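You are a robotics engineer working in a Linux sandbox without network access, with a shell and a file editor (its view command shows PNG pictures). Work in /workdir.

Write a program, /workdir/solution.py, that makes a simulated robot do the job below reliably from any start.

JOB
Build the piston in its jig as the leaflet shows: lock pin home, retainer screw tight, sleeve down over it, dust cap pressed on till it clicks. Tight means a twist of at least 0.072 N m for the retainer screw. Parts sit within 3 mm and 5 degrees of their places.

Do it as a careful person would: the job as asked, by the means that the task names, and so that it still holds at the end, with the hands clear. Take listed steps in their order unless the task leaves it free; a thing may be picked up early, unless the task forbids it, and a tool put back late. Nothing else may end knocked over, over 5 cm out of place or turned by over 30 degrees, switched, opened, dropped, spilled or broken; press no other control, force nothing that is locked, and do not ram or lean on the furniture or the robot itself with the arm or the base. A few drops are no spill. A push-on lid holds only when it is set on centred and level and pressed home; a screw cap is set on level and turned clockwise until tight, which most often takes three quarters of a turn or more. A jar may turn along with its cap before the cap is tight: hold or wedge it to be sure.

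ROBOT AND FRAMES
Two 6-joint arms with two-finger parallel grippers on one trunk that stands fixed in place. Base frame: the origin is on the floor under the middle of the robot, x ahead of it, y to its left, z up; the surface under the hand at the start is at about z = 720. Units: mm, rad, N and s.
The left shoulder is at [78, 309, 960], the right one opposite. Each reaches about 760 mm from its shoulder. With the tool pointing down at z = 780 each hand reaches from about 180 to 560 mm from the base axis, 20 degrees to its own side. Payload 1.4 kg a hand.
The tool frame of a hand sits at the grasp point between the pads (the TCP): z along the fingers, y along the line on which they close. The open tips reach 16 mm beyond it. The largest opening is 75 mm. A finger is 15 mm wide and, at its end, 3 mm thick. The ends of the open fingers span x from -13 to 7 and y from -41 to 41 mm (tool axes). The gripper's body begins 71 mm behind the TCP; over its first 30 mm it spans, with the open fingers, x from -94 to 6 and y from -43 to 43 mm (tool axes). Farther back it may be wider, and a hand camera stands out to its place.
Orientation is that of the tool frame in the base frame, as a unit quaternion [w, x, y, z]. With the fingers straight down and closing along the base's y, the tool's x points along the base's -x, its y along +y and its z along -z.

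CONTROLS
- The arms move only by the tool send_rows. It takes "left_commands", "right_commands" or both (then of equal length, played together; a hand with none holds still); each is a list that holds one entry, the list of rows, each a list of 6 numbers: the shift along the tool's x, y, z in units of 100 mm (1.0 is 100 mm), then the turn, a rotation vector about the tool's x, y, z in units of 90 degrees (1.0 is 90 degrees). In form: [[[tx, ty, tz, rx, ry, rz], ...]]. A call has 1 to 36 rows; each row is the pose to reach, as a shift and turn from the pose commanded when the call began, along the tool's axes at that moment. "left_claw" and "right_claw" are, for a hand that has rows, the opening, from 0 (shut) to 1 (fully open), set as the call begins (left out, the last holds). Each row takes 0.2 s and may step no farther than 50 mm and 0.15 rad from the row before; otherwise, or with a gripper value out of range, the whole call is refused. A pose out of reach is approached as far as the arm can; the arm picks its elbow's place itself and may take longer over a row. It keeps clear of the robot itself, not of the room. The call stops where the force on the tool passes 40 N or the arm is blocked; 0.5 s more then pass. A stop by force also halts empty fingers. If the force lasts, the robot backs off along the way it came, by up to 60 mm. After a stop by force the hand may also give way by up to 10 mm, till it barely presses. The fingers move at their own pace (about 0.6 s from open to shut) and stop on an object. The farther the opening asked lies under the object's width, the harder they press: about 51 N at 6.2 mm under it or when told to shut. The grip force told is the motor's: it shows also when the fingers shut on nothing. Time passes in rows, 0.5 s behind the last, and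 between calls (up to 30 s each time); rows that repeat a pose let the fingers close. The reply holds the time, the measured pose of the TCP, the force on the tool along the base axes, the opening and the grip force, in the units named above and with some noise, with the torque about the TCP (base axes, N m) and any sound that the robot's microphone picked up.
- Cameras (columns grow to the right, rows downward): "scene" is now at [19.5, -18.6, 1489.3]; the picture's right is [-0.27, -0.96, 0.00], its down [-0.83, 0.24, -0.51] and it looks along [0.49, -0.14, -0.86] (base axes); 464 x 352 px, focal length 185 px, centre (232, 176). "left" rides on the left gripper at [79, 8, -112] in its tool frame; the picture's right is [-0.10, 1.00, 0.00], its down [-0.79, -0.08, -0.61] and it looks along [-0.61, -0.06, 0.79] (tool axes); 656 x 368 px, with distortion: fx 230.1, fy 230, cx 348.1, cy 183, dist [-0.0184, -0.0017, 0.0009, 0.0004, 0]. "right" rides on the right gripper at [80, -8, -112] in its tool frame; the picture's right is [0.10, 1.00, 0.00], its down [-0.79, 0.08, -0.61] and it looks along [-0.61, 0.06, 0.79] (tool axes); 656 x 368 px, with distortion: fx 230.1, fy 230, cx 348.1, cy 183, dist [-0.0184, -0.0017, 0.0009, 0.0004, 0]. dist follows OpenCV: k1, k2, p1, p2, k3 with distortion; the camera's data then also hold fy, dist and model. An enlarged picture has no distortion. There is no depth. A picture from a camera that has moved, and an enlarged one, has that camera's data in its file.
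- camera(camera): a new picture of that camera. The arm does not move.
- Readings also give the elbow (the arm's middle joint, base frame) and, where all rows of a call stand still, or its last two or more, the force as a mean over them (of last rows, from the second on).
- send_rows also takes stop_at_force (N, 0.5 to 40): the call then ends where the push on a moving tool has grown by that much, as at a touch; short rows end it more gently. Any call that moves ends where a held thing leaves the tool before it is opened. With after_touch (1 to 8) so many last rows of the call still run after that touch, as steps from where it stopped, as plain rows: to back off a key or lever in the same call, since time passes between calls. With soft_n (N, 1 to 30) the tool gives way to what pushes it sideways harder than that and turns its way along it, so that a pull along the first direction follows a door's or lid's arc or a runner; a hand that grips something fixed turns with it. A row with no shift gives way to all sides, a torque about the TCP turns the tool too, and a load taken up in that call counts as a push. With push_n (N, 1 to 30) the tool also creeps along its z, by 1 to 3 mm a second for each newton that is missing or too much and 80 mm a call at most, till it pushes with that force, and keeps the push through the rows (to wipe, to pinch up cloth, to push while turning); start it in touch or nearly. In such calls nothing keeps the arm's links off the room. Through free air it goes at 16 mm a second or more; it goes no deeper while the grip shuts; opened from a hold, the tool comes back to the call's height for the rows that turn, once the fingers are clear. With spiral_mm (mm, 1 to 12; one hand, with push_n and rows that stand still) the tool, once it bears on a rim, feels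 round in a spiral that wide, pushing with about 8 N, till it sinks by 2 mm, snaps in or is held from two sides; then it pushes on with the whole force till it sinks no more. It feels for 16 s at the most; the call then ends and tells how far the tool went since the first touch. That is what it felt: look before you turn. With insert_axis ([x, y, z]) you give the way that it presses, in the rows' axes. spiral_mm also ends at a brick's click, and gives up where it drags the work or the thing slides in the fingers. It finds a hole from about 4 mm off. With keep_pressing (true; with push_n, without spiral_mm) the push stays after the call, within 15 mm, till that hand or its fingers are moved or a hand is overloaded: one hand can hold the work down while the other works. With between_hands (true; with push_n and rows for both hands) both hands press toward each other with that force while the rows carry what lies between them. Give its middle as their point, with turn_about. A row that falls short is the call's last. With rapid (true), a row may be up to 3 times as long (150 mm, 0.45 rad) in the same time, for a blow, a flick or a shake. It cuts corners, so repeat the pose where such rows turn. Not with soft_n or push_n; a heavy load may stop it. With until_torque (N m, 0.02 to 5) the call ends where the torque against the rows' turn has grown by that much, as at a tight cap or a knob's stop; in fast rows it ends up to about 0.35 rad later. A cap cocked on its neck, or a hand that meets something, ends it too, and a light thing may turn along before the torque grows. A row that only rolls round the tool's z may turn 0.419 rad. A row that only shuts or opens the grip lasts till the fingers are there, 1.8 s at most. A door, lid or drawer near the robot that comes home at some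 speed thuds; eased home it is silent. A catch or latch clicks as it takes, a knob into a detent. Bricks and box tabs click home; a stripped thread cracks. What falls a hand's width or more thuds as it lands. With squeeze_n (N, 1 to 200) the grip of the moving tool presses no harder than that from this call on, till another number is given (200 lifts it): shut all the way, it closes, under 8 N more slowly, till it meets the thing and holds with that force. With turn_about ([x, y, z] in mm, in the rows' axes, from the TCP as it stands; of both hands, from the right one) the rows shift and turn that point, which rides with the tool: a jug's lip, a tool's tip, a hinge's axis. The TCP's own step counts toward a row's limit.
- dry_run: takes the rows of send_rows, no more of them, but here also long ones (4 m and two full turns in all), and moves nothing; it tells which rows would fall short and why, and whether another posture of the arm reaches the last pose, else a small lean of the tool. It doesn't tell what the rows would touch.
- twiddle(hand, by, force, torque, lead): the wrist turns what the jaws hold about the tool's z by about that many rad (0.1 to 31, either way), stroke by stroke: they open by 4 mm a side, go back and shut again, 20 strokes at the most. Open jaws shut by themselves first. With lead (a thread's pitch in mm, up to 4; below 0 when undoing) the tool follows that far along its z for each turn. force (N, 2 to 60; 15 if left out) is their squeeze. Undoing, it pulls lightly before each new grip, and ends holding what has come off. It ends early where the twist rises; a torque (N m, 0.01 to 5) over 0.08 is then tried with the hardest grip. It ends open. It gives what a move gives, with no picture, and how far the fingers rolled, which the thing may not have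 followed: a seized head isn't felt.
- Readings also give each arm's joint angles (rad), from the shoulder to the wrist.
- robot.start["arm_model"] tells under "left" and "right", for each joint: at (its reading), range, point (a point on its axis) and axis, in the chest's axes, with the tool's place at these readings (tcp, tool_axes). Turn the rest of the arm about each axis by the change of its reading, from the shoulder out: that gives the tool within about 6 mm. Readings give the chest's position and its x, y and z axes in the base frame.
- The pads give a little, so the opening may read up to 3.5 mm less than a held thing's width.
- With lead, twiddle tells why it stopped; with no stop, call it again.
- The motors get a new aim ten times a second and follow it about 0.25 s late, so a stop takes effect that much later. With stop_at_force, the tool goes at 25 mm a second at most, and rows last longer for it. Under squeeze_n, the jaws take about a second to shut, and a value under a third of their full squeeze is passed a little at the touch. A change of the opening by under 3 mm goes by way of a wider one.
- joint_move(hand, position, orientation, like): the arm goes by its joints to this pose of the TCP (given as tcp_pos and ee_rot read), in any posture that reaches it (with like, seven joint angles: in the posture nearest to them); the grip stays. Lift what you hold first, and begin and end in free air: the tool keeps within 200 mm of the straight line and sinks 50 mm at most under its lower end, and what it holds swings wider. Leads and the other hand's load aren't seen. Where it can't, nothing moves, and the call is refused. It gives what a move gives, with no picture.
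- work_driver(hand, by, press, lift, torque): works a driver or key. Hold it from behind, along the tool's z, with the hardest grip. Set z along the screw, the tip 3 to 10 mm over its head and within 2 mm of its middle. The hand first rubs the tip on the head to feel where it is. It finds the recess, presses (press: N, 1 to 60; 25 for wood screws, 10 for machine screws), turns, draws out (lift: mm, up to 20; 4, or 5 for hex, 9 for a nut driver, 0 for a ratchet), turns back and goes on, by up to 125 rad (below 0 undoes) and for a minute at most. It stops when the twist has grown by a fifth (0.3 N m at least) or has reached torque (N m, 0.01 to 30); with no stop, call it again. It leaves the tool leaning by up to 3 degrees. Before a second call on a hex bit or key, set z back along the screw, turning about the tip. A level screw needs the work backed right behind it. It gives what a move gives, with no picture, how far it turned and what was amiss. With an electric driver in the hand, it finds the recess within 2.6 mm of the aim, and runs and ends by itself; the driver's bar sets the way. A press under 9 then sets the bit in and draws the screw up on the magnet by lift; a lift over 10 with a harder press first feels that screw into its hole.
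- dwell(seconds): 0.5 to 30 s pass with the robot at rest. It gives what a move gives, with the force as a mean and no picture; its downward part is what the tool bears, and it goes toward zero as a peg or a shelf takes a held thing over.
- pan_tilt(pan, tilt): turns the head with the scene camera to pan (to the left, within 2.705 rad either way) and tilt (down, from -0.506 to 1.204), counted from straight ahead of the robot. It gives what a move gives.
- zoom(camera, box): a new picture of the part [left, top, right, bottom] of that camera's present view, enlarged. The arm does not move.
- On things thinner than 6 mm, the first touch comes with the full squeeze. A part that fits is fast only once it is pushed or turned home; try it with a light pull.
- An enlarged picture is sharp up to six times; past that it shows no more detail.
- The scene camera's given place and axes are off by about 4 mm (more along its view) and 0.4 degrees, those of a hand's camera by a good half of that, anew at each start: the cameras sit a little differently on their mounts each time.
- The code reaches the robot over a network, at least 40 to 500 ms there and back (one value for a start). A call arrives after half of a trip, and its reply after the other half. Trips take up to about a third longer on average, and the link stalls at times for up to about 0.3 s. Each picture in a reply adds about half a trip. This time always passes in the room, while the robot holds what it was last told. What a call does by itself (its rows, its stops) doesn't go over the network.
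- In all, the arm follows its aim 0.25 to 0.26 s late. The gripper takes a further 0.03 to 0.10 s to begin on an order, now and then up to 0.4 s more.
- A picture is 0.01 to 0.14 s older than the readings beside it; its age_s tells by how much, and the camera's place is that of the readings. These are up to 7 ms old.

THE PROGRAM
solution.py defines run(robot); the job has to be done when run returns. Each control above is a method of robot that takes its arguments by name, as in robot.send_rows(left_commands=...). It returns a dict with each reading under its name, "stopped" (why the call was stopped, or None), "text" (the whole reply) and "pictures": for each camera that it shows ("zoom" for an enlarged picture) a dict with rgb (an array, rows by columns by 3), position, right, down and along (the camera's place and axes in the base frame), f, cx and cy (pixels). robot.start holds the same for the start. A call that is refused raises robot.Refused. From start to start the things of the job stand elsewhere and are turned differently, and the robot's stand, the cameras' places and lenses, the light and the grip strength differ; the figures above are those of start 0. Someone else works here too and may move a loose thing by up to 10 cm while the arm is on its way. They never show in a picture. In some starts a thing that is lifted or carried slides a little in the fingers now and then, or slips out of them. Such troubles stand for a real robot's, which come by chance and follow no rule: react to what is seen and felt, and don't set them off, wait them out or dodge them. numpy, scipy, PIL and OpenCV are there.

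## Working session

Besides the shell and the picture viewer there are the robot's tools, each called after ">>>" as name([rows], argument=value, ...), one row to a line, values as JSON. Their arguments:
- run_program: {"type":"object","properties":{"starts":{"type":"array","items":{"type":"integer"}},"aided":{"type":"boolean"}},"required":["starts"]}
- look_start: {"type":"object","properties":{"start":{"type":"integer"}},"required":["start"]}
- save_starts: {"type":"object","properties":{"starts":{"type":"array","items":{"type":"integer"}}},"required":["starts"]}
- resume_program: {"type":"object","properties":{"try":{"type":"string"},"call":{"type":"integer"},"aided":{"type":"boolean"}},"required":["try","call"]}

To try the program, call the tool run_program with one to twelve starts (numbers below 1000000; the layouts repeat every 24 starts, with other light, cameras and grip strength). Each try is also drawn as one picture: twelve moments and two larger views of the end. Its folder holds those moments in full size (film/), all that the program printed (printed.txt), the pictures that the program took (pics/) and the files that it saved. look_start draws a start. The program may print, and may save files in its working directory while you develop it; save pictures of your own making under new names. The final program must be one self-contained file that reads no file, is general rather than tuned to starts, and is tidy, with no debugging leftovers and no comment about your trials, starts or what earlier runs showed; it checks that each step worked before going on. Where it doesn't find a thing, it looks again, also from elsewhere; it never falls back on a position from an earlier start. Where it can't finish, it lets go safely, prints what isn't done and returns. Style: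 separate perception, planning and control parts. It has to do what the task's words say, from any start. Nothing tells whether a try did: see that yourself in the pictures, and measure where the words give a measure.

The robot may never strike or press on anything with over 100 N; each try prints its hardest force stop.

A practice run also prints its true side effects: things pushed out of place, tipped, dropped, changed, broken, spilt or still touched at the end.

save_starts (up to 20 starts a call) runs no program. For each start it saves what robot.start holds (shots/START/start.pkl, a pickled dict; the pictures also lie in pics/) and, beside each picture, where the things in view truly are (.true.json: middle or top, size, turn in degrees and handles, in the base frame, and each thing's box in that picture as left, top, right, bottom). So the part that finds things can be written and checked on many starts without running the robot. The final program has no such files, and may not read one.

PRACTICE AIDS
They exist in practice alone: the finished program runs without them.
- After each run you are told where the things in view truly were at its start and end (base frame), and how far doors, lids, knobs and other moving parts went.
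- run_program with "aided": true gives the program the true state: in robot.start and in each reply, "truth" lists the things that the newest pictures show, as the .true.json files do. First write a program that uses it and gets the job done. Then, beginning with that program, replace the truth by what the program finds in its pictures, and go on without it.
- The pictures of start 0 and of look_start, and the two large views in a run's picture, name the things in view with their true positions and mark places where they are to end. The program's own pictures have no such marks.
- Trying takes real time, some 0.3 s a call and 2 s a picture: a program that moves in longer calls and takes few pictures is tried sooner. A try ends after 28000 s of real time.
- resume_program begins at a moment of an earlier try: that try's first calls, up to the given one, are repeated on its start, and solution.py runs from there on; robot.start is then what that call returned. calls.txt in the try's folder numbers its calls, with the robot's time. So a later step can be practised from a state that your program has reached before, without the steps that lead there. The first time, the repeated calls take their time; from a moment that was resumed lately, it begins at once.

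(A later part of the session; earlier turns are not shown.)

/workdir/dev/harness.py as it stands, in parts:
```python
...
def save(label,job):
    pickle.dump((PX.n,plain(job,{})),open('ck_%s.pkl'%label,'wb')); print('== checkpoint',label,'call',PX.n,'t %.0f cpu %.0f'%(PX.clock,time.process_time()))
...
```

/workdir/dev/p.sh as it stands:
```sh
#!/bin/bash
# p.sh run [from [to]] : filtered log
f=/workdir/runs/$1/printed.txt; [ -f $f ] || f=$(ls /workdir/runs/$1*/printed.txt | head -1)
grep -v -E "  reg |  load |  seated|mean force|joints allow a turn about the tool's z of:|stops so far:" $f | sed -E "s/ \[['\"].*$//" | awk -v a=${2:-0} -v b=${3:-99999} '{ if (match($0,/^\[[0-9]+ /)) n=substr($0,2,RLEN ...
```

```bash
cd /workdir; W=200 X="line r|line l|line_up|advance|  lean|truth" dev/p.sh 028_start2 225 905 | cut -c1-190 | head -150
```

```text
[229 555s] jaws r 0 -> 48.2
[232 562s] TEST DROP seal [ 443.01 -433.15  787.84] axis [-0.09 -0.07  0.99]
[233 565s] jaws r 75.0 -> 75.0
seal: test drop
[240 568s] pick_out board [ 405. -404.  727.] [-0.01  0.01  1.  ]
[240 568s] pick_out seal None
[242 576s] pick_out seal None
[242 576s] pick_out seal None
[244 582s] pick_out seal None
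[246 588s] pick_out seal [ 442. -434.  724.] [-0.  0. -1.]
[248 592s] examine seal right {'fallen': True} 0.56 at [ 446.9  -433.71  736.11] [-0.39  0.23 -0.89] moved [ 4.41  0.24 12.61] turn [ 35.88 -20.88 174.35] dz 0.1 scores [0.32 0.15 0.28 0.32 
[248 592s] choose seal right hold 1 TOPPLE cost 10.7 spare 17 skew 0 tilt 29 slope 12 | tilt -55 slope 0
[250 608s] examine seal right  0.55 at [ 447.26 -433.71  736.11] [-0.38  0.22 -0.9 ] moved [0.35 0.   0.  ] turn [-0.76 -0.66  0.25] dz 1.1 scores [0.55 0.17 0.22 0.16 0.18 0.12 0.13]
[253 614s] refine seal score 0.54 seen 1.00 moved [ 0.33 -0.42  0.  ] turn [-0.17 -0.4  -0.03] dz 0.8
[256 621s] jaws r 0 -> 48.1
[264 644s] jaws r 66.6 -> 66.2
[272 654s] pick_out board [ 405. -404.  726.] [-0.01  0.01  1.  ]
[272 654s] pick_out seal [328. 158. 724.] [ 0.  0. -1.]
[273 660s] jaws l 75.0 -> 74.6
[275 666s] examine seal left {'fallen': True} 0.63 at [327.99 157.36 723.54] [-0.  0. -1.] moved [-0.1  -0.57  0.  ] turn [ -0.07  -0.1  180.  ] dz -1.6 scores [0.62 0.19 0.39 0.63 0.34 0.08
[275 666s] choose seal left hold 1 TOPPLE cost 9.8 spare 17 skew 0 tilt 50 slope 0 | tilt -56 slope 0
[277 687s] examine seal left  0.52 at [325.66 156.56 723.54] [-0.    0.01 -1.  ] moved [-2.33 -0.79  0.  ] turn [0.32 0.07 0.  ] dz 0.6 scores [0.52 0.15 0.45 0.5  0.25 0.22 0.51]
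[280 693s] refine seal score 0.43 seen 1.00 moved [1.19 1.14 0.  ] turn [-0.48  0.42  0.  ] dz -0.2
[292 722s] jaws l 0 -> 48.2
[300 746s] jaws l 66.6 -> 66.2
[308 756s] pick_out board [ 405. -404.  726.] [-0.01  0.01  1.  ]
[308 756s] pick_out seal [314. 150. 724.] [ 0.  0. -1.]
[309 763s] jaws l 75.0 -> 75.0
[311 769s] examine seal left {'fallen': True} 0.66 at [314.01 148.92 723.54] [ 0. -0. -1.] moved [-0.01 -1.54  0.  ] turn [   0.08    0.01 -179.95] dz -2.5 scores [0.65 0.17 0.48 0.63 0.23 0
[311 769s] choose seal left hold 1 TOPPLE cost 10.3 spare 17 skew 0 tilt 50 slope 0 | tilt -55 slope 0
[313 789s] examine seal left  0.57 at [313.91 147.35 723.54] [-0.    0.02 -1.  ] moved [-0.1  -1.57  0.  ] turn [1.08 0.07 0.11] dz 3.1 scores [0.57]
[316 795s] refine seal score 0.52 seen 1.00 moved [-1.06 -3.11  0.  ] turn [-0.59  0.07  0.  ] dz -0.2
[331 834s] jaws l 0 -> 47.8
[339 858s] jaws l 66.6 -> 66.5
[347 868s] pick_out board [ 405. -404.  727.] [-0.01  0.01  1.  ]
[347 868s] pick_out seal [313. 157. 724.] [ 0.  0. -1.]
[348 875s] jaws l 75.0 -> 74.7
[350 880s] examine seal left {'fallen': True} 0.76 at [311.7  156.47 723.6 ] [-0. -0. -1.] moved [-0.91 -0.89  0.  ] turn [   0.02    0.06 -179.98] dz -3.3 scores [0.76 0.2  0.17 0.75 0.28 0
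[350 880s] choose seal left hold 1 TOPPLE cost 10.3 spare 17 skew 0 tilt 49 slope 0 | tilt -56 slope 0
[352 899s] examine seal left  0.5 at [308.64 157.34 723.6 ] [-0.    0.01 -1.  ] moved [-3.06  0.87  0.  ] turn [ 0.45  0.22 -0.08] dz 1.3 scores [0.5  0.13 0.43 0.49 0.25 0.18 0.49]
[355 905s] refine seal score 0.48 seen 1.00 moved [4.12 2.7  0.  ] turn [-0.21 -0.05  0.  ] dz -0.1
[363 924s] jaws l 0 -> 48.1
[371 948s] jaws l 66.6 -> 67.0
[379 958s] pick_out board [ 405. -404.  727.] [-0.01  0.01  1.  ]
[379 958s] pick_out seal [311. 152. 724.] [ 0.  0. -1.]
[380 965s] jaws l 75.0 -> 74.6
[382 971s] examine seal left {'fallen': True} 0.53 at [310.96 150.8  723.45] [-0.  0. -1.] moved [-0.33 -1.63 -0.19] turn [0.04 0.1  0.09] dz 2.7 scores [0.52 0.19 0.35 0.53 0.32 0.03 0.51]
[382 971s] choose seal left hold 1 TOPPLE cost 10.9 spare 17 skew 0 tilt 50 slope 0 | tilt -55 slope 0
[384 994s] examine seal left  0.46 at [314.78 158.9  723.45] [ 0.    0.01 -1.  ] moved [3.81 8.1  0.  ] turn [ 0.34 -0.23 -0.08] dz 0.3 scores [0.46 0.2  0.41 0.46 0.34 0.23 0.42]
[387 999s] refine seal score 0.47 seen 1.00 moved [ 0.17 -1.08  0.  ] turn [-0.16 -0.01 -0.  ] dz -1.8
[399 1027s] jaws l 0 -> 47.6
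   [reply 402] stopped in row 20 (left hand): the held thing left the tool; the commanded pose is now the measured one heard None False
seal: the seal slipped out of the fingers
[411 1043s] pick_out board [ 405. -404.  726.] [-0.01  0.01  1.  ]
[411 1043s] pick_out seal [372. 223. 724.] [-0. -0.  1.]
[412 1050s] jaws l 75.0 -> 75.3
[414 1055s] examine seal left {'fallen': True} 0.57 at [372.38 222.79 729.46] [-0.09  0.05  0.99] moved [ 0.44 -0.24  5.89] turn [   8.34   -4.87 -179.73] dz -0.0 scores [0.34 0.15 0.36 0.43
[414 1055s] choose seal right hold 0 seat cost 3.1 spare 17 skew 0 tilt 34 slope 6 | tilt 35 slope 0
[416 1076s] jaws r 75.0 -> 75.0
[418 1083s] examine seal right  0.61 at [373.72 223.03 734.95] [-0.   -0.01 -1.  ] moved [1.34 0.23 5.49] turn [-177.15    3.77   -8.  ] dz 3.1 scores [0.32 0.32 0.41 0.37 0.53 0.61 0.34]
[418 1083s] choose seal left hold 1 TOPPLE cost 8.1 spare 17 skew 0 tilt 49 slope 0 | tilt -55 slope 0
[421 1101s] examine seal left  0.6 at [370.73 222.85 730.81] [-0.02 -0.   -1.  ] moved [-2.99 -0.18 -4.14] turn [ 0.13  0.74 -0.79] dz 4.1 scores [0.6]
[424 1107s] refine seal score 0.52 seen 1.00 moved [1.46 0.25 0.  ] turn [ 0.11  0.4  -0.  ] dz 0.8
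[432 1129s] jaws l 0 -> 48.0
[440 1152s] jaws l 66.6 -> 67.0
[448 1163s] pick_out board [ 405. -404.  726.] [-0.01  0.01  1.  ]
[448 1163s] pick_out seal [310. 160. 724.] [ 0.  0. -1.]
[449 1170s] jaws l 75.0 -> 74.9
[451 1176s] examine seal left {'fallen': True} 0.66 at [309.92 158.98 734.95] [ 0. -0. -1.] moved [-0.33 -1.2  11.39] turn [-0.09  0.05 -1.05] dz -0.5 scores [0.12 0.3  0.14 0.13 0.26 0.66 0
[451 1176s] choose seal left hold 1 TOPPLE cost 8.3 spare 17 skew 0 tilt 50 slope 0 | tilt -56 slope 0
[453 1193s] examine seal left  0.43 at [310.99 161.48 734.95] [-0.  0.  1.] moved [1.06 2.5  0.  ] turn [  0.   179.86  -0.33] dz 4.2 scores [0.27 0.2  0.24 0.33 0.43 0.26 0.26]
[453 1193s] choose seal right hold 0 seat cost 1.9 spare 17 skew 0 tilt 19 slope 0 | tilt 19 slope 0
[456 1207s] examine seal right  0.56 at [311.27 160.59 734.95] [-0.   -0.01 -1.  ] moved [ 0.28 -0.9  -0.  ] turn [  -0.04 -179.74    0.9 ] dz 1.0 scores [0.45 0.27 0.3  0.34 0.44 0.56 0.43]
[456 1207s] choose seal left hold 1 TOPPLE cost 8.4 spare 17 skew 0 tilt 50 slope 0 | tilt -56 slope 0
[459 1222s] examine seal left  0.51 at [311.17 160.59 734.95] [ 0.   -0.01 -1.  ] moved [-0.1   0.01  0.  ] turn [-0.08 -0.25  0.3 ] dz 0.1 scores [0.51 0.31 0.24 0.3  0.46 0.52 0.5 ]
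[462 1229s] refine seal score 0.36 seen 1.00 moved [1.83 2.82 0.  ] turn [1.11 0.08 0.  ] dz 0.7
[467 1243s] jaws l 0 -> 48.0
[475 1267s] jaws l 66.6 -> 67.0
[483 1277s] pick_out board [ 405. -404.  726.] [-0.01  0.01  1.  ]
[483 1277s] pick_out seal [309. 160. 724.] [-0. -0.  1.]
[484 1283s] jaws l 75.0 -> 75.0
[486 1290s] examine seal left {'fallen': True} 0.77 at [307.94 159.65 724.34] [-0. -0. -1.] moved [-1.12 -0.47  0.8 ] turn [  -7.49 -179.78   -0.07] dz -4.0 scores [0.36 0.44 0.34 0.77 0.37 
[486 1290s] choose seal left hold 1 TOPPLE cost 10.1 spare 17 skew 0 tilt 49 slope 0 | tilt -55 slope 0
[488 1310s] examine seal left  0.46 at [317.18 171.63 725.57] [ 0.  0. -1.] moved [ 9.23 11.98  1.22] turn [ 0.16 -0.15 -0.58] dz -4.4 scores [0.46 0.31 0.35 0.37 0.45 0.45 0.44]
[488 1310s] choose seal left hold 1 TOPPLE cost 9.4 spare 17 skew 0 tilt 49 slope 0 | tilt -56 slope 0
[491 1322s] examine seal left  0.47 at [309.63 160.87 734.77] [-0. -0.  1.] moved [ -7.55 -10.76   9.2 ] turn [  3.84 179.93   0.26] dz 3.6 scores [0.37 0.23 0.41 0.28 0.47 0.43 0.39]
[491 1322s] choose seal right hold 0 seat cost 1.9 spare 17 skew 0 tilt 20 slope 0 | tilt 19 slope 0
[494 1335s] examine seal right  0.65 at [313.96 167.2  723.45] [ 0.  0. -1.] moved [  4.34   6.33 -11.32] turn [ -0.05 179.91   0.11] dz -1.7 scores [0.35 0.32 0.38 0.65 0.33 0.51 0.57]
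[494 1335s] choose seal left hold 1 TOPPLE cost 11.6 spare 17 skew 0 tilt 50 slope 0 | tilt -56 slope 0
   [reply 496] None heard None True
seal: the left arm was stopped: out of reach
[505 1360s] pick_out board [ 405. -404.  726.] [-0.01  0.01  1.  ]
[505 1360s] pick_out seal [309. 160. 724.] [-0. -0.  1.]
[507 1370s] examine seal left {'fallen': True} 0.74 at [307.33 161.01 725.88] [ 0.  0. -1.] moved [-1.73  0.92  2.34] turn [  -6.33 -179.84   -0.11] dz -4.3 scores [0.34 0.48 0.34 0.74 0.37 
[507 1370s] choose seal left hold 1 TOPPLE cost 9.3 spare 17 skew 0 tilt 49 slope 0 | tilt -55 slope 0
[509 1388s] examine seal left  0.54 at [308.34 149.96 725.88] [-0. -0. -1.] moved [  1.01 -11.05   0.  ] turn [-0.26  0.02 -0.01] dz -3.3 scores [0.54 0.27 0.36 0.39 0.48 0.47 0.54]
[512 1394s] refine seal score 0.54 seen 1.00 moved [0.58 0.34 0.  ] turn [-0.4  -0.21  0.  ] dz -1.6
[527 1432s] jaws l 0 -> 47.8
[535 1456s] jaws l 66.6 -> 66.8
[543 1466s] pick_out board [ 405. -404.  727.] [-0.01  0.01  1.  ]
[543 1466s] pick_out seal [309. 159. 724.] [ 0.  0. -1.]
[544 1472s] jaws l 75.0 -> 74.7
[546 1479s] examine seal left {'fallen': True} 0.69 at [307.98 158.9  731.38] [ 0.02 -0.22 -0.98] moved [-0.83 -0.43  7.83] turn [-12.72  -1.25  -1.1 ] dz 0.0 scores [0.12 0.15 0.12 0.41 0.3
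[546 1479s] choose seal left hold 1 TOPPLE cost 10.8 spare 17 skew 0 tilt 41 slope 8 | tilt -55 slope 0
[549 1500s] examine seal left  0.49 at [306.27 158.41 733.19] [-0.    0.01 -1.  ] moved [-1.71 -0.49  1.82] turn [13.11  1.22 -0.39] dz 3.7 scores [0.31 0.27 0.29 0.39 0.34 0.49 0.35]
[549 1500s] choose seal left hold 1 TOPPLE cost 8.3 spare 17 skew 0 tilt 49 slope 0 | tilt -55 slope 0
[551 1511s] examine seal left  0.46 at [309.93 158.48 733.19] [-0.01 -0.01 -1.  ] moved [3.66 0.07 0.  ] turn [-0.83  0.37  0.59] dz 1.4 scores [0.46 0.21 0.22 0.29 0.42 0.49 0.48]
[554 1518s] refine seal score 0.49 seen 1.00 moved [ 0.48 -0.26  0.  ] turn [ 0.48 -0.65  0.  ] dz -0.7
[556 1523s] jaws l 0 -> 48.0
[564 1546s] jaws l 66.6 -> 66.0
[572 1556s] pick_out board [ 405. -404.  726.] [-0.01  0.01  1.  ]
[572 1556s] pick_out seal [307. 160. 724.] [ 0.  0. -1.]
[573 1563s] jaws l 75.0 -> 75.0
[575 1568s] examine seal left {'fallen': True} 0.55 at [305.5  158.3  734.89] [-0.06 -0.38 -0.92] moved [-1.28 -1.3  11.26] turn [  5.16  34.99 175.06] dz 0.1 scores [0.31 0.3  0.28 0.33 0.3
[575 1568s] choose seal left hold 1 TOPPLE cost 10.1 spare 17 skew 0 tilt 32 slope 12 | tilt -56 slope 0
   [reply 576] None heard None True
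seal: the left arm was stopped: out of reach
[585 1589s] pick_out board [ 405. -404.  726.] [-0.01  0.01  1.  ]
[585 1589s] pick_out seal [307. 160. 724.] [ 0.  0. -1.]
[587 1599s] examine seal left {'fallen': True} 0.82 at [305.05 159.8  723.45] [ 0.  0. -1.] moved [-1.71  0.19 -0.22] turn [-0.03  0.07  0.81] dz -1.3 scores [0.79 0.47 0.23 0.82 0.37 0.5  0
[587 1599s] choose seal left hold 1 TOPPLE cost 12.4 spare 17 skew 0 tilt 50 slope 0 | tilt -55 slope 0
[590 1620s] examine seal left  0.47 at [314.07 170.61 724.51] [-0.  0. -1.] moved [ 9.02 10.82  1.06] turn [ 0.11  0.07 -3.04] dz -4.6 scores [0.47 0.28 0.38 0.47 0.46 0.38 0.47]
[590 1620s] choose seal left hold 1 TOPPLE cost 10.1 spare 17 skew 0 tilt 49 slope 0 | tilt -55 slope 0
[593 1633s] examine seal left  0.53 at [307.53 157.81 733.73] [ 0.01  0.01 -1.  ] moved [ -6.53 -12.8    9.23] turn [ 0.3  -0.55  3.07] dz 4.3 scores [0.28 0.2  0.34 0.43 0.46 0.53 0.3 ]
[593 1633s] choose seal left hold 1 TOPPLE cost 8.4 spare 17 skew 0 tilt 49 slope 0 | tilt -55 slope 0
[595 1638s] examine seal left  0.56 at [306.89 155.7  733.73] [ 0.    0.02 -1.  ] moved [-0.65 -2.11  0.  ] turn [0.5  0.36 1.03] dz 1.2 scores [0.56]
[598 1644s] refine seal score 0.53 seen 1.00 moved [ 0.78 -0.85  0.  ] turn [-0.25  0.56  0.01] dz -0.6
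[604 1660s] jaws l 0 -> 48.1
[612 1682s] jaws l 66.6 -> 66.9
[620 1693s] pick_out board [ 405. -404.  727.] [-0.01  0.01  1.  ]
[620 1693s] pick_out seal [308. 161. 724.] [ 0.  0. -1.]
[621 1700s] jaws l 75.0 -> 75.0
[623 1706s] examine seal left {'fallen': True} 0.68 at [306.82 160.17 742.99] [ 0.03 -0.02 -1.  ] moved [-1.6  -0.33 19.44] turn [-1.06 -1.85  0.32] dz -0.3 scores [0.13 0.35 0.14 0.13 0.22 
[623 1706s] choose seal left hold 1 TOPPLE cost 8.4 spare 17 skew 0 tilt 51 slope 1 | tilt -55 slope 0
[625 1724s] examine seal left  0.49 at [308.85 159.86 734.95] [-0.01 -0.01 -1.  ] moved [ 2.03 -0.32 -8.04] turn [ 0.56  2.31 -0.28] dz 0.3 scores [0.16 0.26 0.13 0.25 0.42 0.49 0.23]
[628 1730s] refine seal score 0.49 seen 1.00 moved [ 1.58 -4.28  0.  ] turn [ 0.09 -0.54  0.  ] dz -0.2
[633 1744s] jaws l 0 -> 48.3
[641 1767s] jaws l 66.6 -> 66.1
[649 1778s] pick_out board [ 405. -404.  726.] [-0.01  0.01  1.  ]
[649 1778s] pick_out seal [311. 164. 724.] [ 0.  0. -1.]
[650 1784s] jaws l 75.0 -> 74.8
[652 1790s] examine seal left {'fallen': True} 0.84 at [308.81 164.28 729.53] [ 0.09 -0.04 -1.  ] moved [-1.72  0.39  6.  ] turn [-2.01 -5.25 -1.38] dz 0.0 scores [0.54 0.53 0.28 0.53 0.39 0
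[652 1790s] choose seal left hold 1 TOPPLE cost 9.9 spare 17 skew 0 tilt 50 slope 5 | tilt -56 slope 0
[654 1807s] examine seal left  0.57 at [309.93 158.99 734.95] [-0.01  0.01 -1.  ] moved [ 1.12 -5.3   5.42] turn [2.4  5.58 4.28] dz 0.9 scores [0.32 0.29 0.24 0.29 0.41 0.57 0.27]
[654 1807s] choose seal left hold 1 TOPPLE cost 8.4 spare 17 skew 0 tilt 49 slope 0 | tilt -56 slope 0
[656 1812s] examine seal left  0.54 at [310.26 157.9  734.95] [-0.  0. -1.] moved [ 0.34 -1.09  0.  ] turn [-0.33 -0.09  0.37] dz 2.9 scores [0.44 0.36 0.43 0.28 0.43 0.54 0.43]
[659 1820s] refine seal score 0.52 seen 1.00 moved [ 3.21 -0.31  0.  ] turn [ 0.24  0.15 -0.  ] dz -0.0
[665 1836s] jaws l 0 -> 47.5
[673 1860s] jaws l 66.6 -> 66.6
[681 1870s] pick_out board [ 405. -404.  726.] [-0.01  0.01  1.  ]
```

```bash
cd /workdir/dev; ls ../runs/028_start2/v | grep -E "st_seal|ex_seal" | head -12; python3 vw.py 028_start2 '0[0-9][0-9]_c2[2-9]*ex_seal*' '*c248_st_seal*' '*c275_st_seal*' '*c311_st_seal*' '*c350_st*' '*c414_st*' '*c451_st*' -c 3 -s 0.66 -n
```

```text
059_c221_ex_seal_r.pkl
068_c248_st_seal_r.pkl
069_c250_ex_seal_r.pkl
075_c275_st_seal_l.pkl
076_c277_ex_seal_l.pkl
082_c311_st_seal_l.pkl
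083_c313_ex_seal_l.pkl
089_c350_st_seal_l.pkl
090_c352_ex_seal_l.pkl
096_c382_st_seal_l.pkl
097_c384_ex_seal_l.pkl
102_c414_st_seal_l.pkl
059_c221_ex_seal_r.pkl 069_c250_ex_seal_r.pkl 076_c277_ex_seal_l.pkl 068_c248_st_seal_r.pkl 075_c275_st_seal_l.pkl 082_c311_st_seal_l.pkl 089_c350_st_seal_l.pkl 102_c414_st_seal_l.pkl 110_c451_st_seal_l.pkl 
```

View /tmp/a.png

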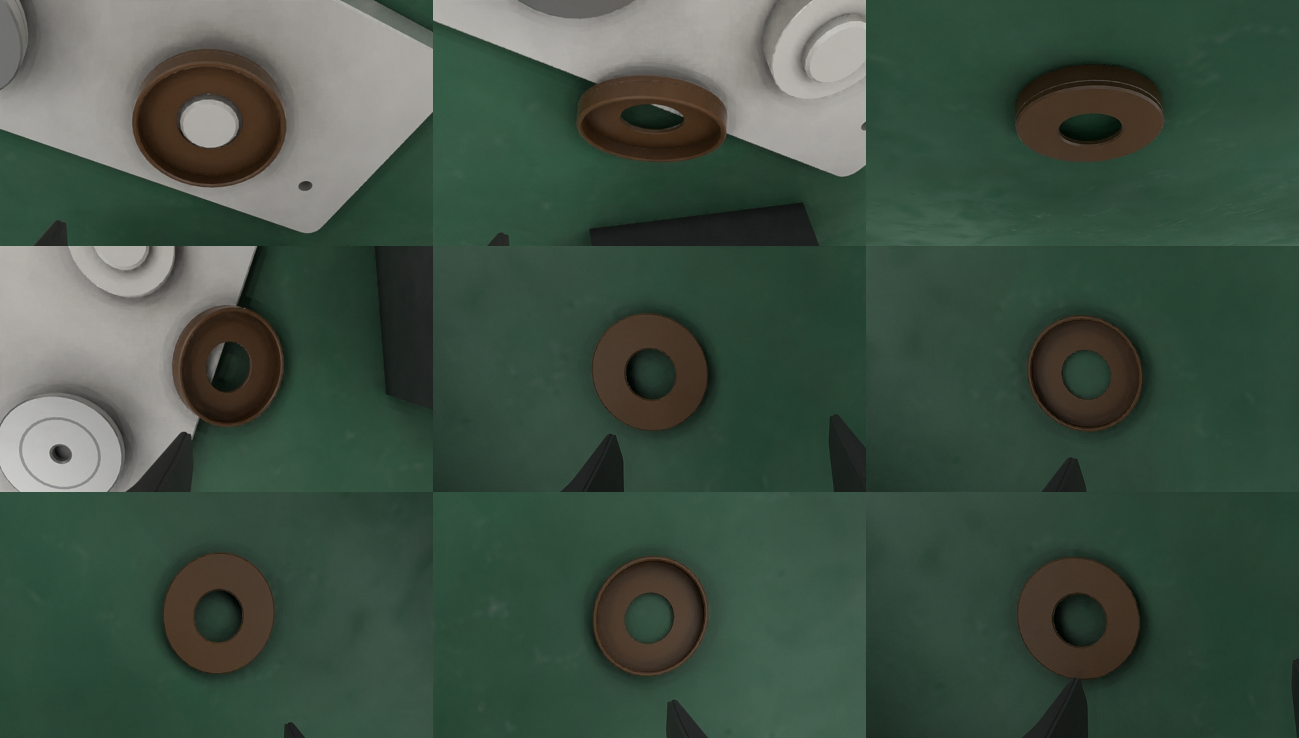

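```bash
cd /workdir; W=220 X="line_up|  lean|truth" dev/p.sh 028_start2 895 1200 | cut -c1-210 | grep -v "line r off" | head -120
```

```text
[898 2563s] jaws r 73.8 -> 74.3
[900 2574s] choose screw right hold 0 seat cost 2.3 spare 18 skew 0 tilt 14 slope 0 | tilt 14 slope 0
[902 2579s] examine screw right  0.67 at [ 432.46 -268.77  727.45] [ 0. -0.  1.] moved [-0.39 -0.31  0.  ] turn [ 0.12  0.22 -0.06] dz -3.1 scores [0.67]
[905 2584s] refine screw score 0.65 seen 1.00 moved [-0.33 -0.92  0.  ] turn [ 0.14 -0.1  -0.  ] dz -0.7
[907 2589s] jaws r 0 -> 7.6
[910 2602s] TEST DROP screw [ 418.75 -208.12  780.65] axis [-0.02 -0.2   0.98]
[911 2605s] jaws r 75.0 -> 75.1
screw test drop
[918 2609s] pick_out board [ 405. -404.  726.] [-0.01  0.01  1.  ]
[918 2609s] pick_out screw [302.  58. 735.] [ 0.27 -0.96  0.11]
[920 2624s] examine screw left {'fallen': True} 0.38 at [295.22  58.7  735.1 ] [-0.03 -1.    0.  ] moved [-6.33  0.42  0.  ] turn [  6.3    0.67 -17.56] dz -0.6 scores [0.38 0.33 0.43 0.34 0.51 0.34]
[920 2624s] choose screw left hold 1 seat cost 5.7 spare 18 skew 0 tilt -29 slope 0 | tilt 60 slope 0
[922 2653s] examine screw left  0.53 at [292.57  58.16 735.84] [-0.27 -0.96 -0.06] moved [-2.64 -0.54  0.74] turn [  3.33  -0.53 -13.95] dz -3.9 scores [0.53 0.37 0.49 0.39 0.57 0.38]
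[922 2653s] choose screw left hold 1 seat cost 5.8 spare 18 skew 0 tilt -33 slope 0 | tilt 60 slope 0
[924 2658s] examine screw left  0.55 at [291.45  59.75 735.84] [-0.38 -0.93 -0.02] moved [-1.13  1.6   0.  ] turn [-2.24  0.78 -6.59] dz -0.5 scores [0.55]
[924 2658s] choose screw left hold 1 seat cost 5.8 spare 18 skew 0 tilt -35 slope 0 | tilt 55 slope 0
[926 2663s] examine screw left  0.54 at [289.58  61.46 735.84] [-0.51 -0.86 -0.03] moved [-1.87  1.7   0.  ] turn [ 0.81 -0.41 -8.56] dz 1.1 scores [0.54 0.31 0.53 0.34 0.5  0.37]
[926 2663s] choose screw left hold 1 seat cost 6.1 spare 18 skew 0 tilt -33 slope 9 | tilt 60 slope 0
[928 2669s] examine screw left  0.53 at [291.7   61.33 735.84] [-0.26 -0.96 -0.05] moved [ 2.12 -0.13  0.  ] turn [ 1.03 -0.56 15.82] dz 0.3 scores [0.53 0.38 0.46 0.39 0.48 0.41]
[928 2669s] choose screw left hold 1 seat cost 5.9 spare 18 skew 0 tilt -32 slope 0 | tilt 60 slope 0
[930 2674s] examine screw left  0.54 at [291.77  59.67 735.84] [-0.34 -0.94 -0.  ] moved [ 0.07 -1.66  0.  ] turn [-2.75  0.86 -4.92] dz -0.8 scores [0.54 0.37 0.48 0.39 0.5  0.41]
[931 2679s] line l off [-0.07  0.57  0.36] rot [ 0.2   0.07 -0.47]
[932 2681s] line l off [ 0.43 -0.36  9.67] rot [ 0.21 -0.83  0.48]
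[933 2681s] refine screw score 0.46 seen 1.00 moved [-0.1  -0.57  0.  ] turn [ 0.07 -0.03  0.02] dz 0.1
[934 2684s] line l off [ 1.94 -1.37 18.51] rot [ 1.2  -1.17 -0.58]
[935 2686s] advance (-0.3,) off [ 1.28 -0.76 18.83] rot [ 3.6  -1.71 -1.8 ]
[936 2689s] line l off [ 1.83 -3.42  3.24] rot [-0.65 -0.57 -0.09]
[937 2691s] line l off [ 0.24 -4.1  15.79] rot [ 0.84 -1.36 -1.15]
[938 2694s] advance (-0.3,) off [-0.04 -3.76 16.86] rot [ 2.64 -1.01 -1.65]
[939 2696s] line l off [ 2.14 -3.88  2.04] rot [-0.91 -0.69 -0.24]
[940 2699s] line l off [ 0.97 -4.16 15.1 ] rot [ 0.94 -1.34 -0.49]
[941 2701s] advance (-0.3,) off [ 0.68 -4.11 16.43] rot [ 2.56 -0.52 -0.84]
[942 2704s] line l off [ 2.57 -5.1   0.42] rot [-1.67 -0.27  0.35]
[943 2706s] line l off [ 1.9  -4.1  14.01] rot [ 0.96 -0.98 -1.04]
[944 2708s] advance (-0.3,) off [ 1.69 -3.72 15.18] rot [ 2.2  -0.16 -1.52]
[945 2711s] line l off [ 2.69 -3.86  0.36] rot [-0.45 -1.59 -0.42]
[946 2713s] line l off [ 1.7  -3.97 13.41] rot [ 1.1  -0.59 -0.97]
[947 2715s] advance (-0.3,) off [ 0.27 -2.15 13.91] rot [ 2.38  0.16 -1.18]
[948 2717s] jaws l 0 -> 0.0
[950 2721s] jaws l 26.8 -> 26.7
[951 2724s] line l off [  0.56  -2.57 -37.3 ] rot [-2.81  1.28  1.72]
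screw the fingers did not shut on the screw as they should
   [reply 952] stopped in row 7 (left hand): the force on the tool passed its limit at 40 N (the readings are from after the  heard None False
screw the left arm was stopped: stopped in row 7 (left hand): the force on the tool passed its limit at 40 N (the readings are from after the stop); the commanded pose is now the measured one
[961 2734s] pick_out board [ 405. -404.  726.] [-0.01  0.01  1.  ]
[961 2734s] pick_out screw [296. 101. 735.] [0.01 0.99 0.15]
[962 2746s] jaws l 75.0 -> 74.6
[964 2751s] examine screw left {'fallen': True} 0.53 at [283.1   72.4  723.62] [-0.96 -0.25  0.12] moved [-12.94 -28.15 -11.51] turn [ -1.27  -1.72 105.32] dz -1.6 scores [0.4  0.37 0.53 0.25 0.54 0.39]
[964 2751s] choose seal right hold 1 LAY cost 9.5 spare 15 skew 0 tilt 19 slope 0 | tilt 19 slope 0
[967 2792s] examine seal right  0.58 at [300.88  86.19 723.45] [-0.   -0.01 -1.  ] moved [-4.72  4.79  0.  ] turn [-0.05 -0.01 -0.04] dz -2.1 scores [0.58]
[970 2798s] refine seal score 0.46 seen 0.95 moved [-0.1   0.94  0.  ] turn [ 0.5   0.45 -0.01] dz 0.3
[972 2802s] advance (-0.3,) off [0.04 0.53 1.49] rot [ 0.13 -0.12  0.15]
[973 2804s] jaws r 0 -> 48.0
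[980 2820s] jaws r 63.6 -> 63.9
[981 2822s] choose screw right hold 3 LAY cost 12.0 spare 17 skew 0 tilt 1 slope 1 | tilt 1 slope 1
[982 2833s] jaws r 75.0 -> 75.0
[984 2836s] examine screw right  None at [283.1   72.4  723.62] [-0.96 -0.25  0.12] moved [0. 0. 0.] turn [0. 0. 0.] dz 0.1 scores [0.14 0.14 0.14 0.15 0.14 0.15]
[991 2844s] pick_out board [ 405. -404.  726.] [-0.01  0.01  1.  ]
[991 2844s] pick_out screw [307. 135. 724.] [-0.91  0.38  0.19]
[993 2859s] examine screw left {'fallen': True} 0.61 at [295.8  161.93 735.12] [-0.92  0.35  0.16] moved [-11.63  27.14  11.51] turn [-0.25 -1.59  2.24] dz 1.8 scores [0.51 0.35 0.56 0.35 0.61 0.44]
[993 2859s] choose screw right hold 1 seat cost 7.0 spare 18 skew 0 tilt -5 slope 0 | tilt 75 slope 0
[997 2894s] examine screw right  0.49 at [300.55 153.71 735.12] [-0.96  0.13  0.23] moved [ 4.75 -8.22  0.  ] turn [ 1.15  4.07 12.83] dz 1.7 scores [0.49 0.34 0.49 0.33 0.48 0.36]
[997 2894s] choose screw right hold 1 seat cost 6.7 spare 18 skew 0 tilt -11 slope 0 | tilt 65 slope 0
[999 2901s] examine screw right  0.52 at [301.07 157.27 735.12] [-0.97  0.04  0.24] moved [0.51 3.56 0.  ] turn [-0.54  0.7   5.23] dz 1.4 scores [0.52 0.25 0.51 0.29 0.54 0.34]
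[1002 2908s] refine screw score 0.43 seen 1.00 moved [ 1.77 -1.43  0.  ] turn [0.02 0.05 0.08] dz 0.5
[1008 2921s] advance (-0.3,) off [ 1.33 -4.65  0.38] rot [-0.62  0.22 -0.05]
[1011 2927s] advance (-0.3,) off [2.42 1.46 1.  ] rot [ 0.26 -0.1  -0.11]
[1014 2933s] jaws r 0 -> 0.0
[1016 2937s] jaws r 26.8 -> 27.1
screw the fingers did not shut on the screw as they should
[1017 2939s] choose cap right hold 0 seat cost 2.0 spare 17 skew 0 tilt 10 slope 0 | tilt 10 slope 0
[1018 2942s] jaws r 75.0 -> 74.8
[1020 2948s] examine cap right  0.58 at [259.12 -11.99 728.75] [0. 0. 1.] moved [4.16 1.49 0.  ] turn [-0.17  0.13 -0.71] dz -2.1 scores [0.58]
[1023 2953s] refine cap score 0.62 seen 0.94 moved [-0.94  0.73  0.  ] turn [ 0.23 -0.    0.  ] dz -0.0
[1025 2959s] advance (-0.3,) off [-1.23 -2.22  1.06] rot [-0.47 -0.12 -0.12]
[1028 2965s] jaws r 0 -> 20.3
[1031 2974s] TEST DROP cap [459.81 -81.13 797.33] axis [-0.17  0.2   0.97]
[1032 2976s] jaws r 75.0 -> 74.7
cap test drop
[1039 2982s] pick_out board [ 405. -404.  726.] [-0.01  0.01  1.  ]
[1039 2982s] pick_out cap [467. -29. 729.] [ 0. -0.  1.]
[1041 2995s] examine cap right {'fallen': True} 0.53 at [462.53 -27.09 740.1 ] [ 0. -0.  1.] moved [-4.45  1.43 11.49] turn [-0.16 -0.02  0.01] dz 1.3 scores [0.29 0.3  0.46 0.53 0.16 0.24]
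[1041 2995s] choose cap right hold 0 seat cost 1.9 spare 17 skew 0 tilt 19 slope 0 | tilt 19 slope 0
[1043 3024s] examine cap right  None at [462.53 -27.09 740.1 ] [ 0. -0.  1.] moved [0. 0. 0.] turn [0. 0. 0.] dz -0.3 scores [0.25 0.25 0.23 0.26 0.18 0.24]
[1050 3031s] pick_out board [ 405. -404.  726.] [-0.01  0.01  1.  ]
[1050 3031s] pick_out cap None
[1050 3031s] pick_out cap None
[1052 3043s] pick_out cap None
[1055 3057s] pick_out cap [447. -57. 742.] [ 0.  0. -1.]
[1058 3070s] examine cap right {'fallen': True} 0.53 at [464.07 -28.82 738.49] [ 0.07 -0.11  0.99] moved [17.18 27.72 -3.35] turn [  -2.75 -175.3    -9.49] dz 0.3 scores [0.13 0.18 0.2  0.15 0.14 0.12]
[1058 3070s] choose cap right hold 0 seat cost 2.0 spare 17 skew 0 tilt 19 slope 7 | tilt 19 slope 0
[1060 3097s] examine cap right  0.46 at [464.31 -27.8  738.49] [ 0.09 -0.11  0.99] moved [0.24 1.02 0.  ] turn [0.24 0.39 3.86] dz -1.2 scores [0.46 0.25 0.24 0.24 0.24 0.2 ]
[1063 3103s] refine cap score 0.38 seen 0.93 moved [-0.04  0.24  0.  ] turn [ 0.69  0.1  -0.05] dz -0.6
[1065 3108s] advance (-0.3,) off [ 1.86 -3.14  3.91] rot [-0.48 -0.08 -0.21]
[1068 3114s] advance (-0.3,) off [-1.95 -2.95  3.36] rot [ 0.12  0.26 -0.73]
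[1071 3119s] advance (-0.3,) off [-3.53 -4.11  2.52] rot [-0.34  0.93 -0.36]
[1074 3126s] advance (-0.3,) off [-2.54 -3.39  2.39] rot [-0.24  0.77 -0.48]
[1077 3132s] advance (-0.3,) off [ 3.92 -0.42  2.96] rot [ 0.41 -0.45 -0.38]
[1078 3134s] jaws r 0 -> 0.1
[1080 3138s] jaws r 39.8 -> 39.8
cap the fingers did not shut on the cap as they should
[1088 3146s] pick_out board [ 405. -404.  726.] [-0.01  0.01  1.  ]
[1088 3146s] pick_out cap None
[1088 3146s] pick_out cap None
[1089 3155s] jaws r 75.0 -> 75.1
[1091 3161s] pick_out cap None
[1094 3175s] pick_out cap None
[1094 3175s] pick_out cap None
[1096 3185s] pick_out cap [470. -39. 731.] [ 0.  0. -1.]
[1098 3189s] examine cap left {'fallen': True} 0.54 at [460.74 -26.12 759.92] [-0.12  0.07 -0.99] moved [-9.24 12.49 29.39] turn [ 4.02  6.96 -0.02] dz 1.0 scores [0.2  0.35 0.27 0.3  0.32 0.17]
[1098 3189s] choose cap left hold 1 TOPPLE cost 5.9 spare 15 skew 0 tilt 41 slope 0 | tilt -55 slope 0
[1100 3220s] examine cap left  0.32 at [461.09 -25.55 759.92] [-0.1   0.07 -0.99] moved [0.35 0.57 0.  ] turn [-0.28 -0.82 -3.71] dz 3.2 scores [0.32 0.13 0.12 0.17 0.22 0.19]
[1101 3223s] line l off [-0.8   1.2  -0.88] rot [ 0.36  0.27 -0.26]
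[1102 3225s] line l off [-0.64 -1.49 -0.56] rot [-0.54  0.16  0.36]
[1103 3225s] refine cap score 0.55 seen 1.00 moved [0. 0. 0.] turn [0. 0. 0.] dz -0.3
[1104 3228s] line l off [-0.31 -0.92 -0.33] rot [-0.02 -0.03 -0.17]
[1105 3230s] jaws l 0 -> 56.1
[1106 3233s] line l off [ 2.15 -2.    2.14] rot [-0.33 -0.54  0.02]
[1110 3247s] line l off [ 2.37 -3.59 11.99] rot [ 0.7  -2.33 -0.14]
[1112 3251s] jaws l 75.0 -> 74.9
```

```bash
cd /workdir/dev; python3 vw.py 028_start2 '*st_cap*' '*ex_cap*' '*st_screw*' -c 4 -s 0.5
```

```text
248_c1041_st_cap_r.pkl 255_c1058_st_cap_r.pkl 265_c1098_st_cap_l.pkl 272_c1122_st_cap_l.pkl 243_c1020_ex_cap_r.pkl 249_c1043_ex_cap_r.pkl 256_c1060_ex_cap_r.pkl 266_c1100_ex_cap_l.pkl 222_c920_st_screw_l.pkl 231_c964_st_screw_l.pkl 239_c993_st_screw_l.pkl 
```

View /tmp/a.png

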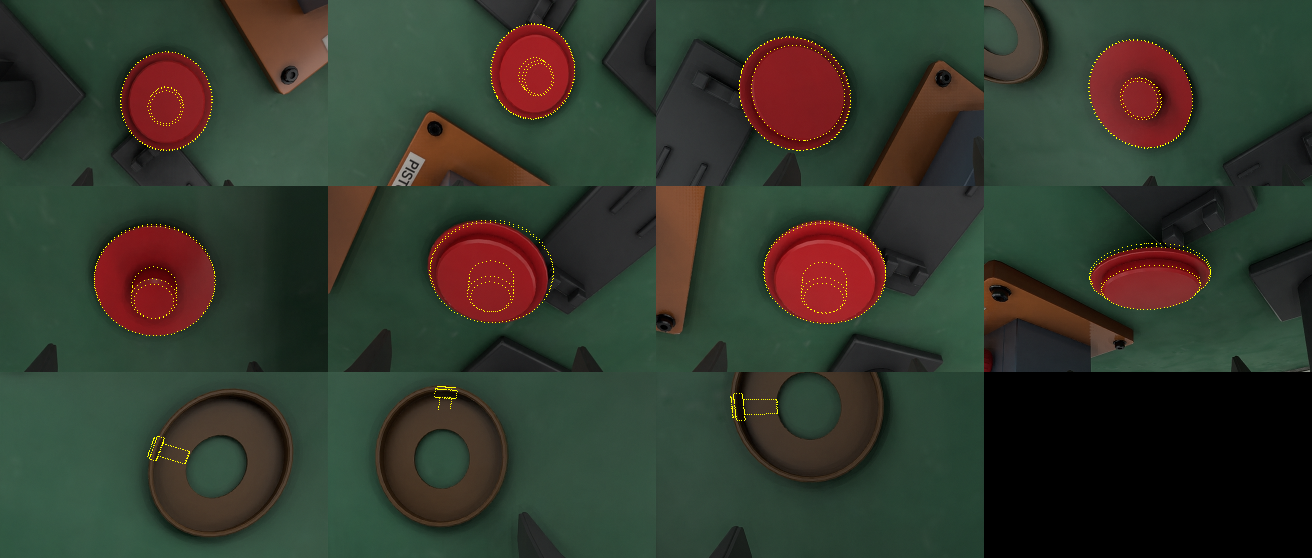

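```bash
cd /workdir; W=220 dev/p.sh 028_start10 675 760 | cut -c1-210 | head -30; cd dev; python3 vw.py 028_start10 '*search_sleeve*' -c 1 -s 0.9 | cut -c1-200; python3 - <<'E'
from PIL import Image
im=Image.open('/tmp/a.png'); print(im.size); im.crop((0,0,im.size[0],im.size[1]//5)).save('/tmp/b.png')
E
python3 vw.py 028_start10 '*st_sleeve*' -c 3 -s 0.6
```

```text
[675 1514s] jaws l 0 -> 57.7
[676 1517s] line l off [-3.5   0.63 -1.38] rot [0.06 0.63 0.08]
[678 1523s] TEST DROP sleeve [417.67 198.61 797.29] axis [-0.23  0.84  0.49]
[679 1525s] jaws l 75.0 -> 74.8
sleeve: test drop
[686 1529s] pick_out sleeve [ 169. -395.  749.] [0.97 0.   0.22]
[687 1542s] jaws r 75.0 -> 74.9
[689 1545s] examine sleeve right {'fallen': True} 0.54 at [ 149.4  -421.38  748.76] [1.   0.   0.03] moved [-19.22 -26.47   0.09] turn [-0.02 11.08  0.17] dz 1.2 scores [0.15 0.11 0.54 0.19 0.15 0.55 0.2  0.16]
[689 1545s]    truth [('flanged sleeve', None, None)]
sleeve: no hand can get at the sleeve
[696 1566s] pick_out sleeve [ 169. -420.  749.] [0.97 0.   0.22]
[698 1582s] examine sleeve right {'fallen': True} 0.56 at [ 161.35 -443.24  748.76] [0.99 0.   0.13] moved [ -7.27 -23.14   0.09] turn [-0.03  5.21  0.25] dz 0.5 scores [0.56 0.1  0.56 0.16 0.1  0.57 0.15 0.15]
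[698 1582s]    truth [('flanged sleeve', None, None)]
[698 1582s] choose sleeve right hold 0 seat cost 4.0 spare 15 skew 0 tilt -42 slope 0 | tilt 40 slope 0
   [reply 699] None heard None True
sleeve: the right arm was stopped: out of reach
[708 1609s] pick_out sleeve [ 169. -425.  749.] [ 0.97 -0.    0.22]
[710 1620s] examine sleeve right {'fallen': True} 0.58 at [ 174.54 -418.34  748.76] [ 0.   -1.    0.06] moved [5.91 6.17 0.08] turn [  7.46   7.51 -89.52] dz -0.7 scores [0.6  0.11 0.58 0.19 0.13 0.6  0.16 0.24
[710 1620s]    truth [('flanged sleeve', None, None)]
sleeve: no hand can get at the sleeve
[717 1642s] pick_out sleeve [ 169. -435.  749.] [ 0.97 -0.    0.22]
[719 1656s] examine sleeve right {'fallen': True} 0.38 at [ 137.07 -425.21  760.72] [ 0.   -0.99  0.15] moved [-31.55  10.16  12.06] turn [-13.65  20.74 -92.68] dz -0.0 scores [0.17 0.15 0.17 0.18 0.13 0.26 0.1
[719 1656s]    truth [('flanged sleeve', None, None)]
sleeve: no hand can get at the sleeve
[726 1682s] pick_out sleeve [ 169. -423.  749.] [0.97 0.   0.22]
[728 1693s] examine sleeve right {'fallen': True} 0.61 at [ 148.53 -421.1   748.76] [1.   0.   0.02] moved [-20.1    2.34   0.09] turn [-0.02 11.77  0.18] dz 1.3 scores [0.21 0.12 0.61 0.17 0.11 0.62 0.17 0.17]
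[728 1693s]    truth [('flanged sleeve', None, None)]
sleeve: no hand can get at the sleeve
FAILED sleeve the sleeve is not home after 6 tries
MOUNTED
193_c686_search_sleeve.pkl 195_c696_search_sleeve.pkl 197_c708_search_sleeve.pkl 199_c717_search_sleeve.pkl 201_c726_search_sleeve.pkl 
(1253, 3170)
194_c689_st_sleeve_r.pkl 196_c698_st_sleeve_r.pkl 198_c710_st_sleeve_r.pkl 200_c719_st_sleeve_r.pkl 202_c728_st_sleeve_r.pkl 
```

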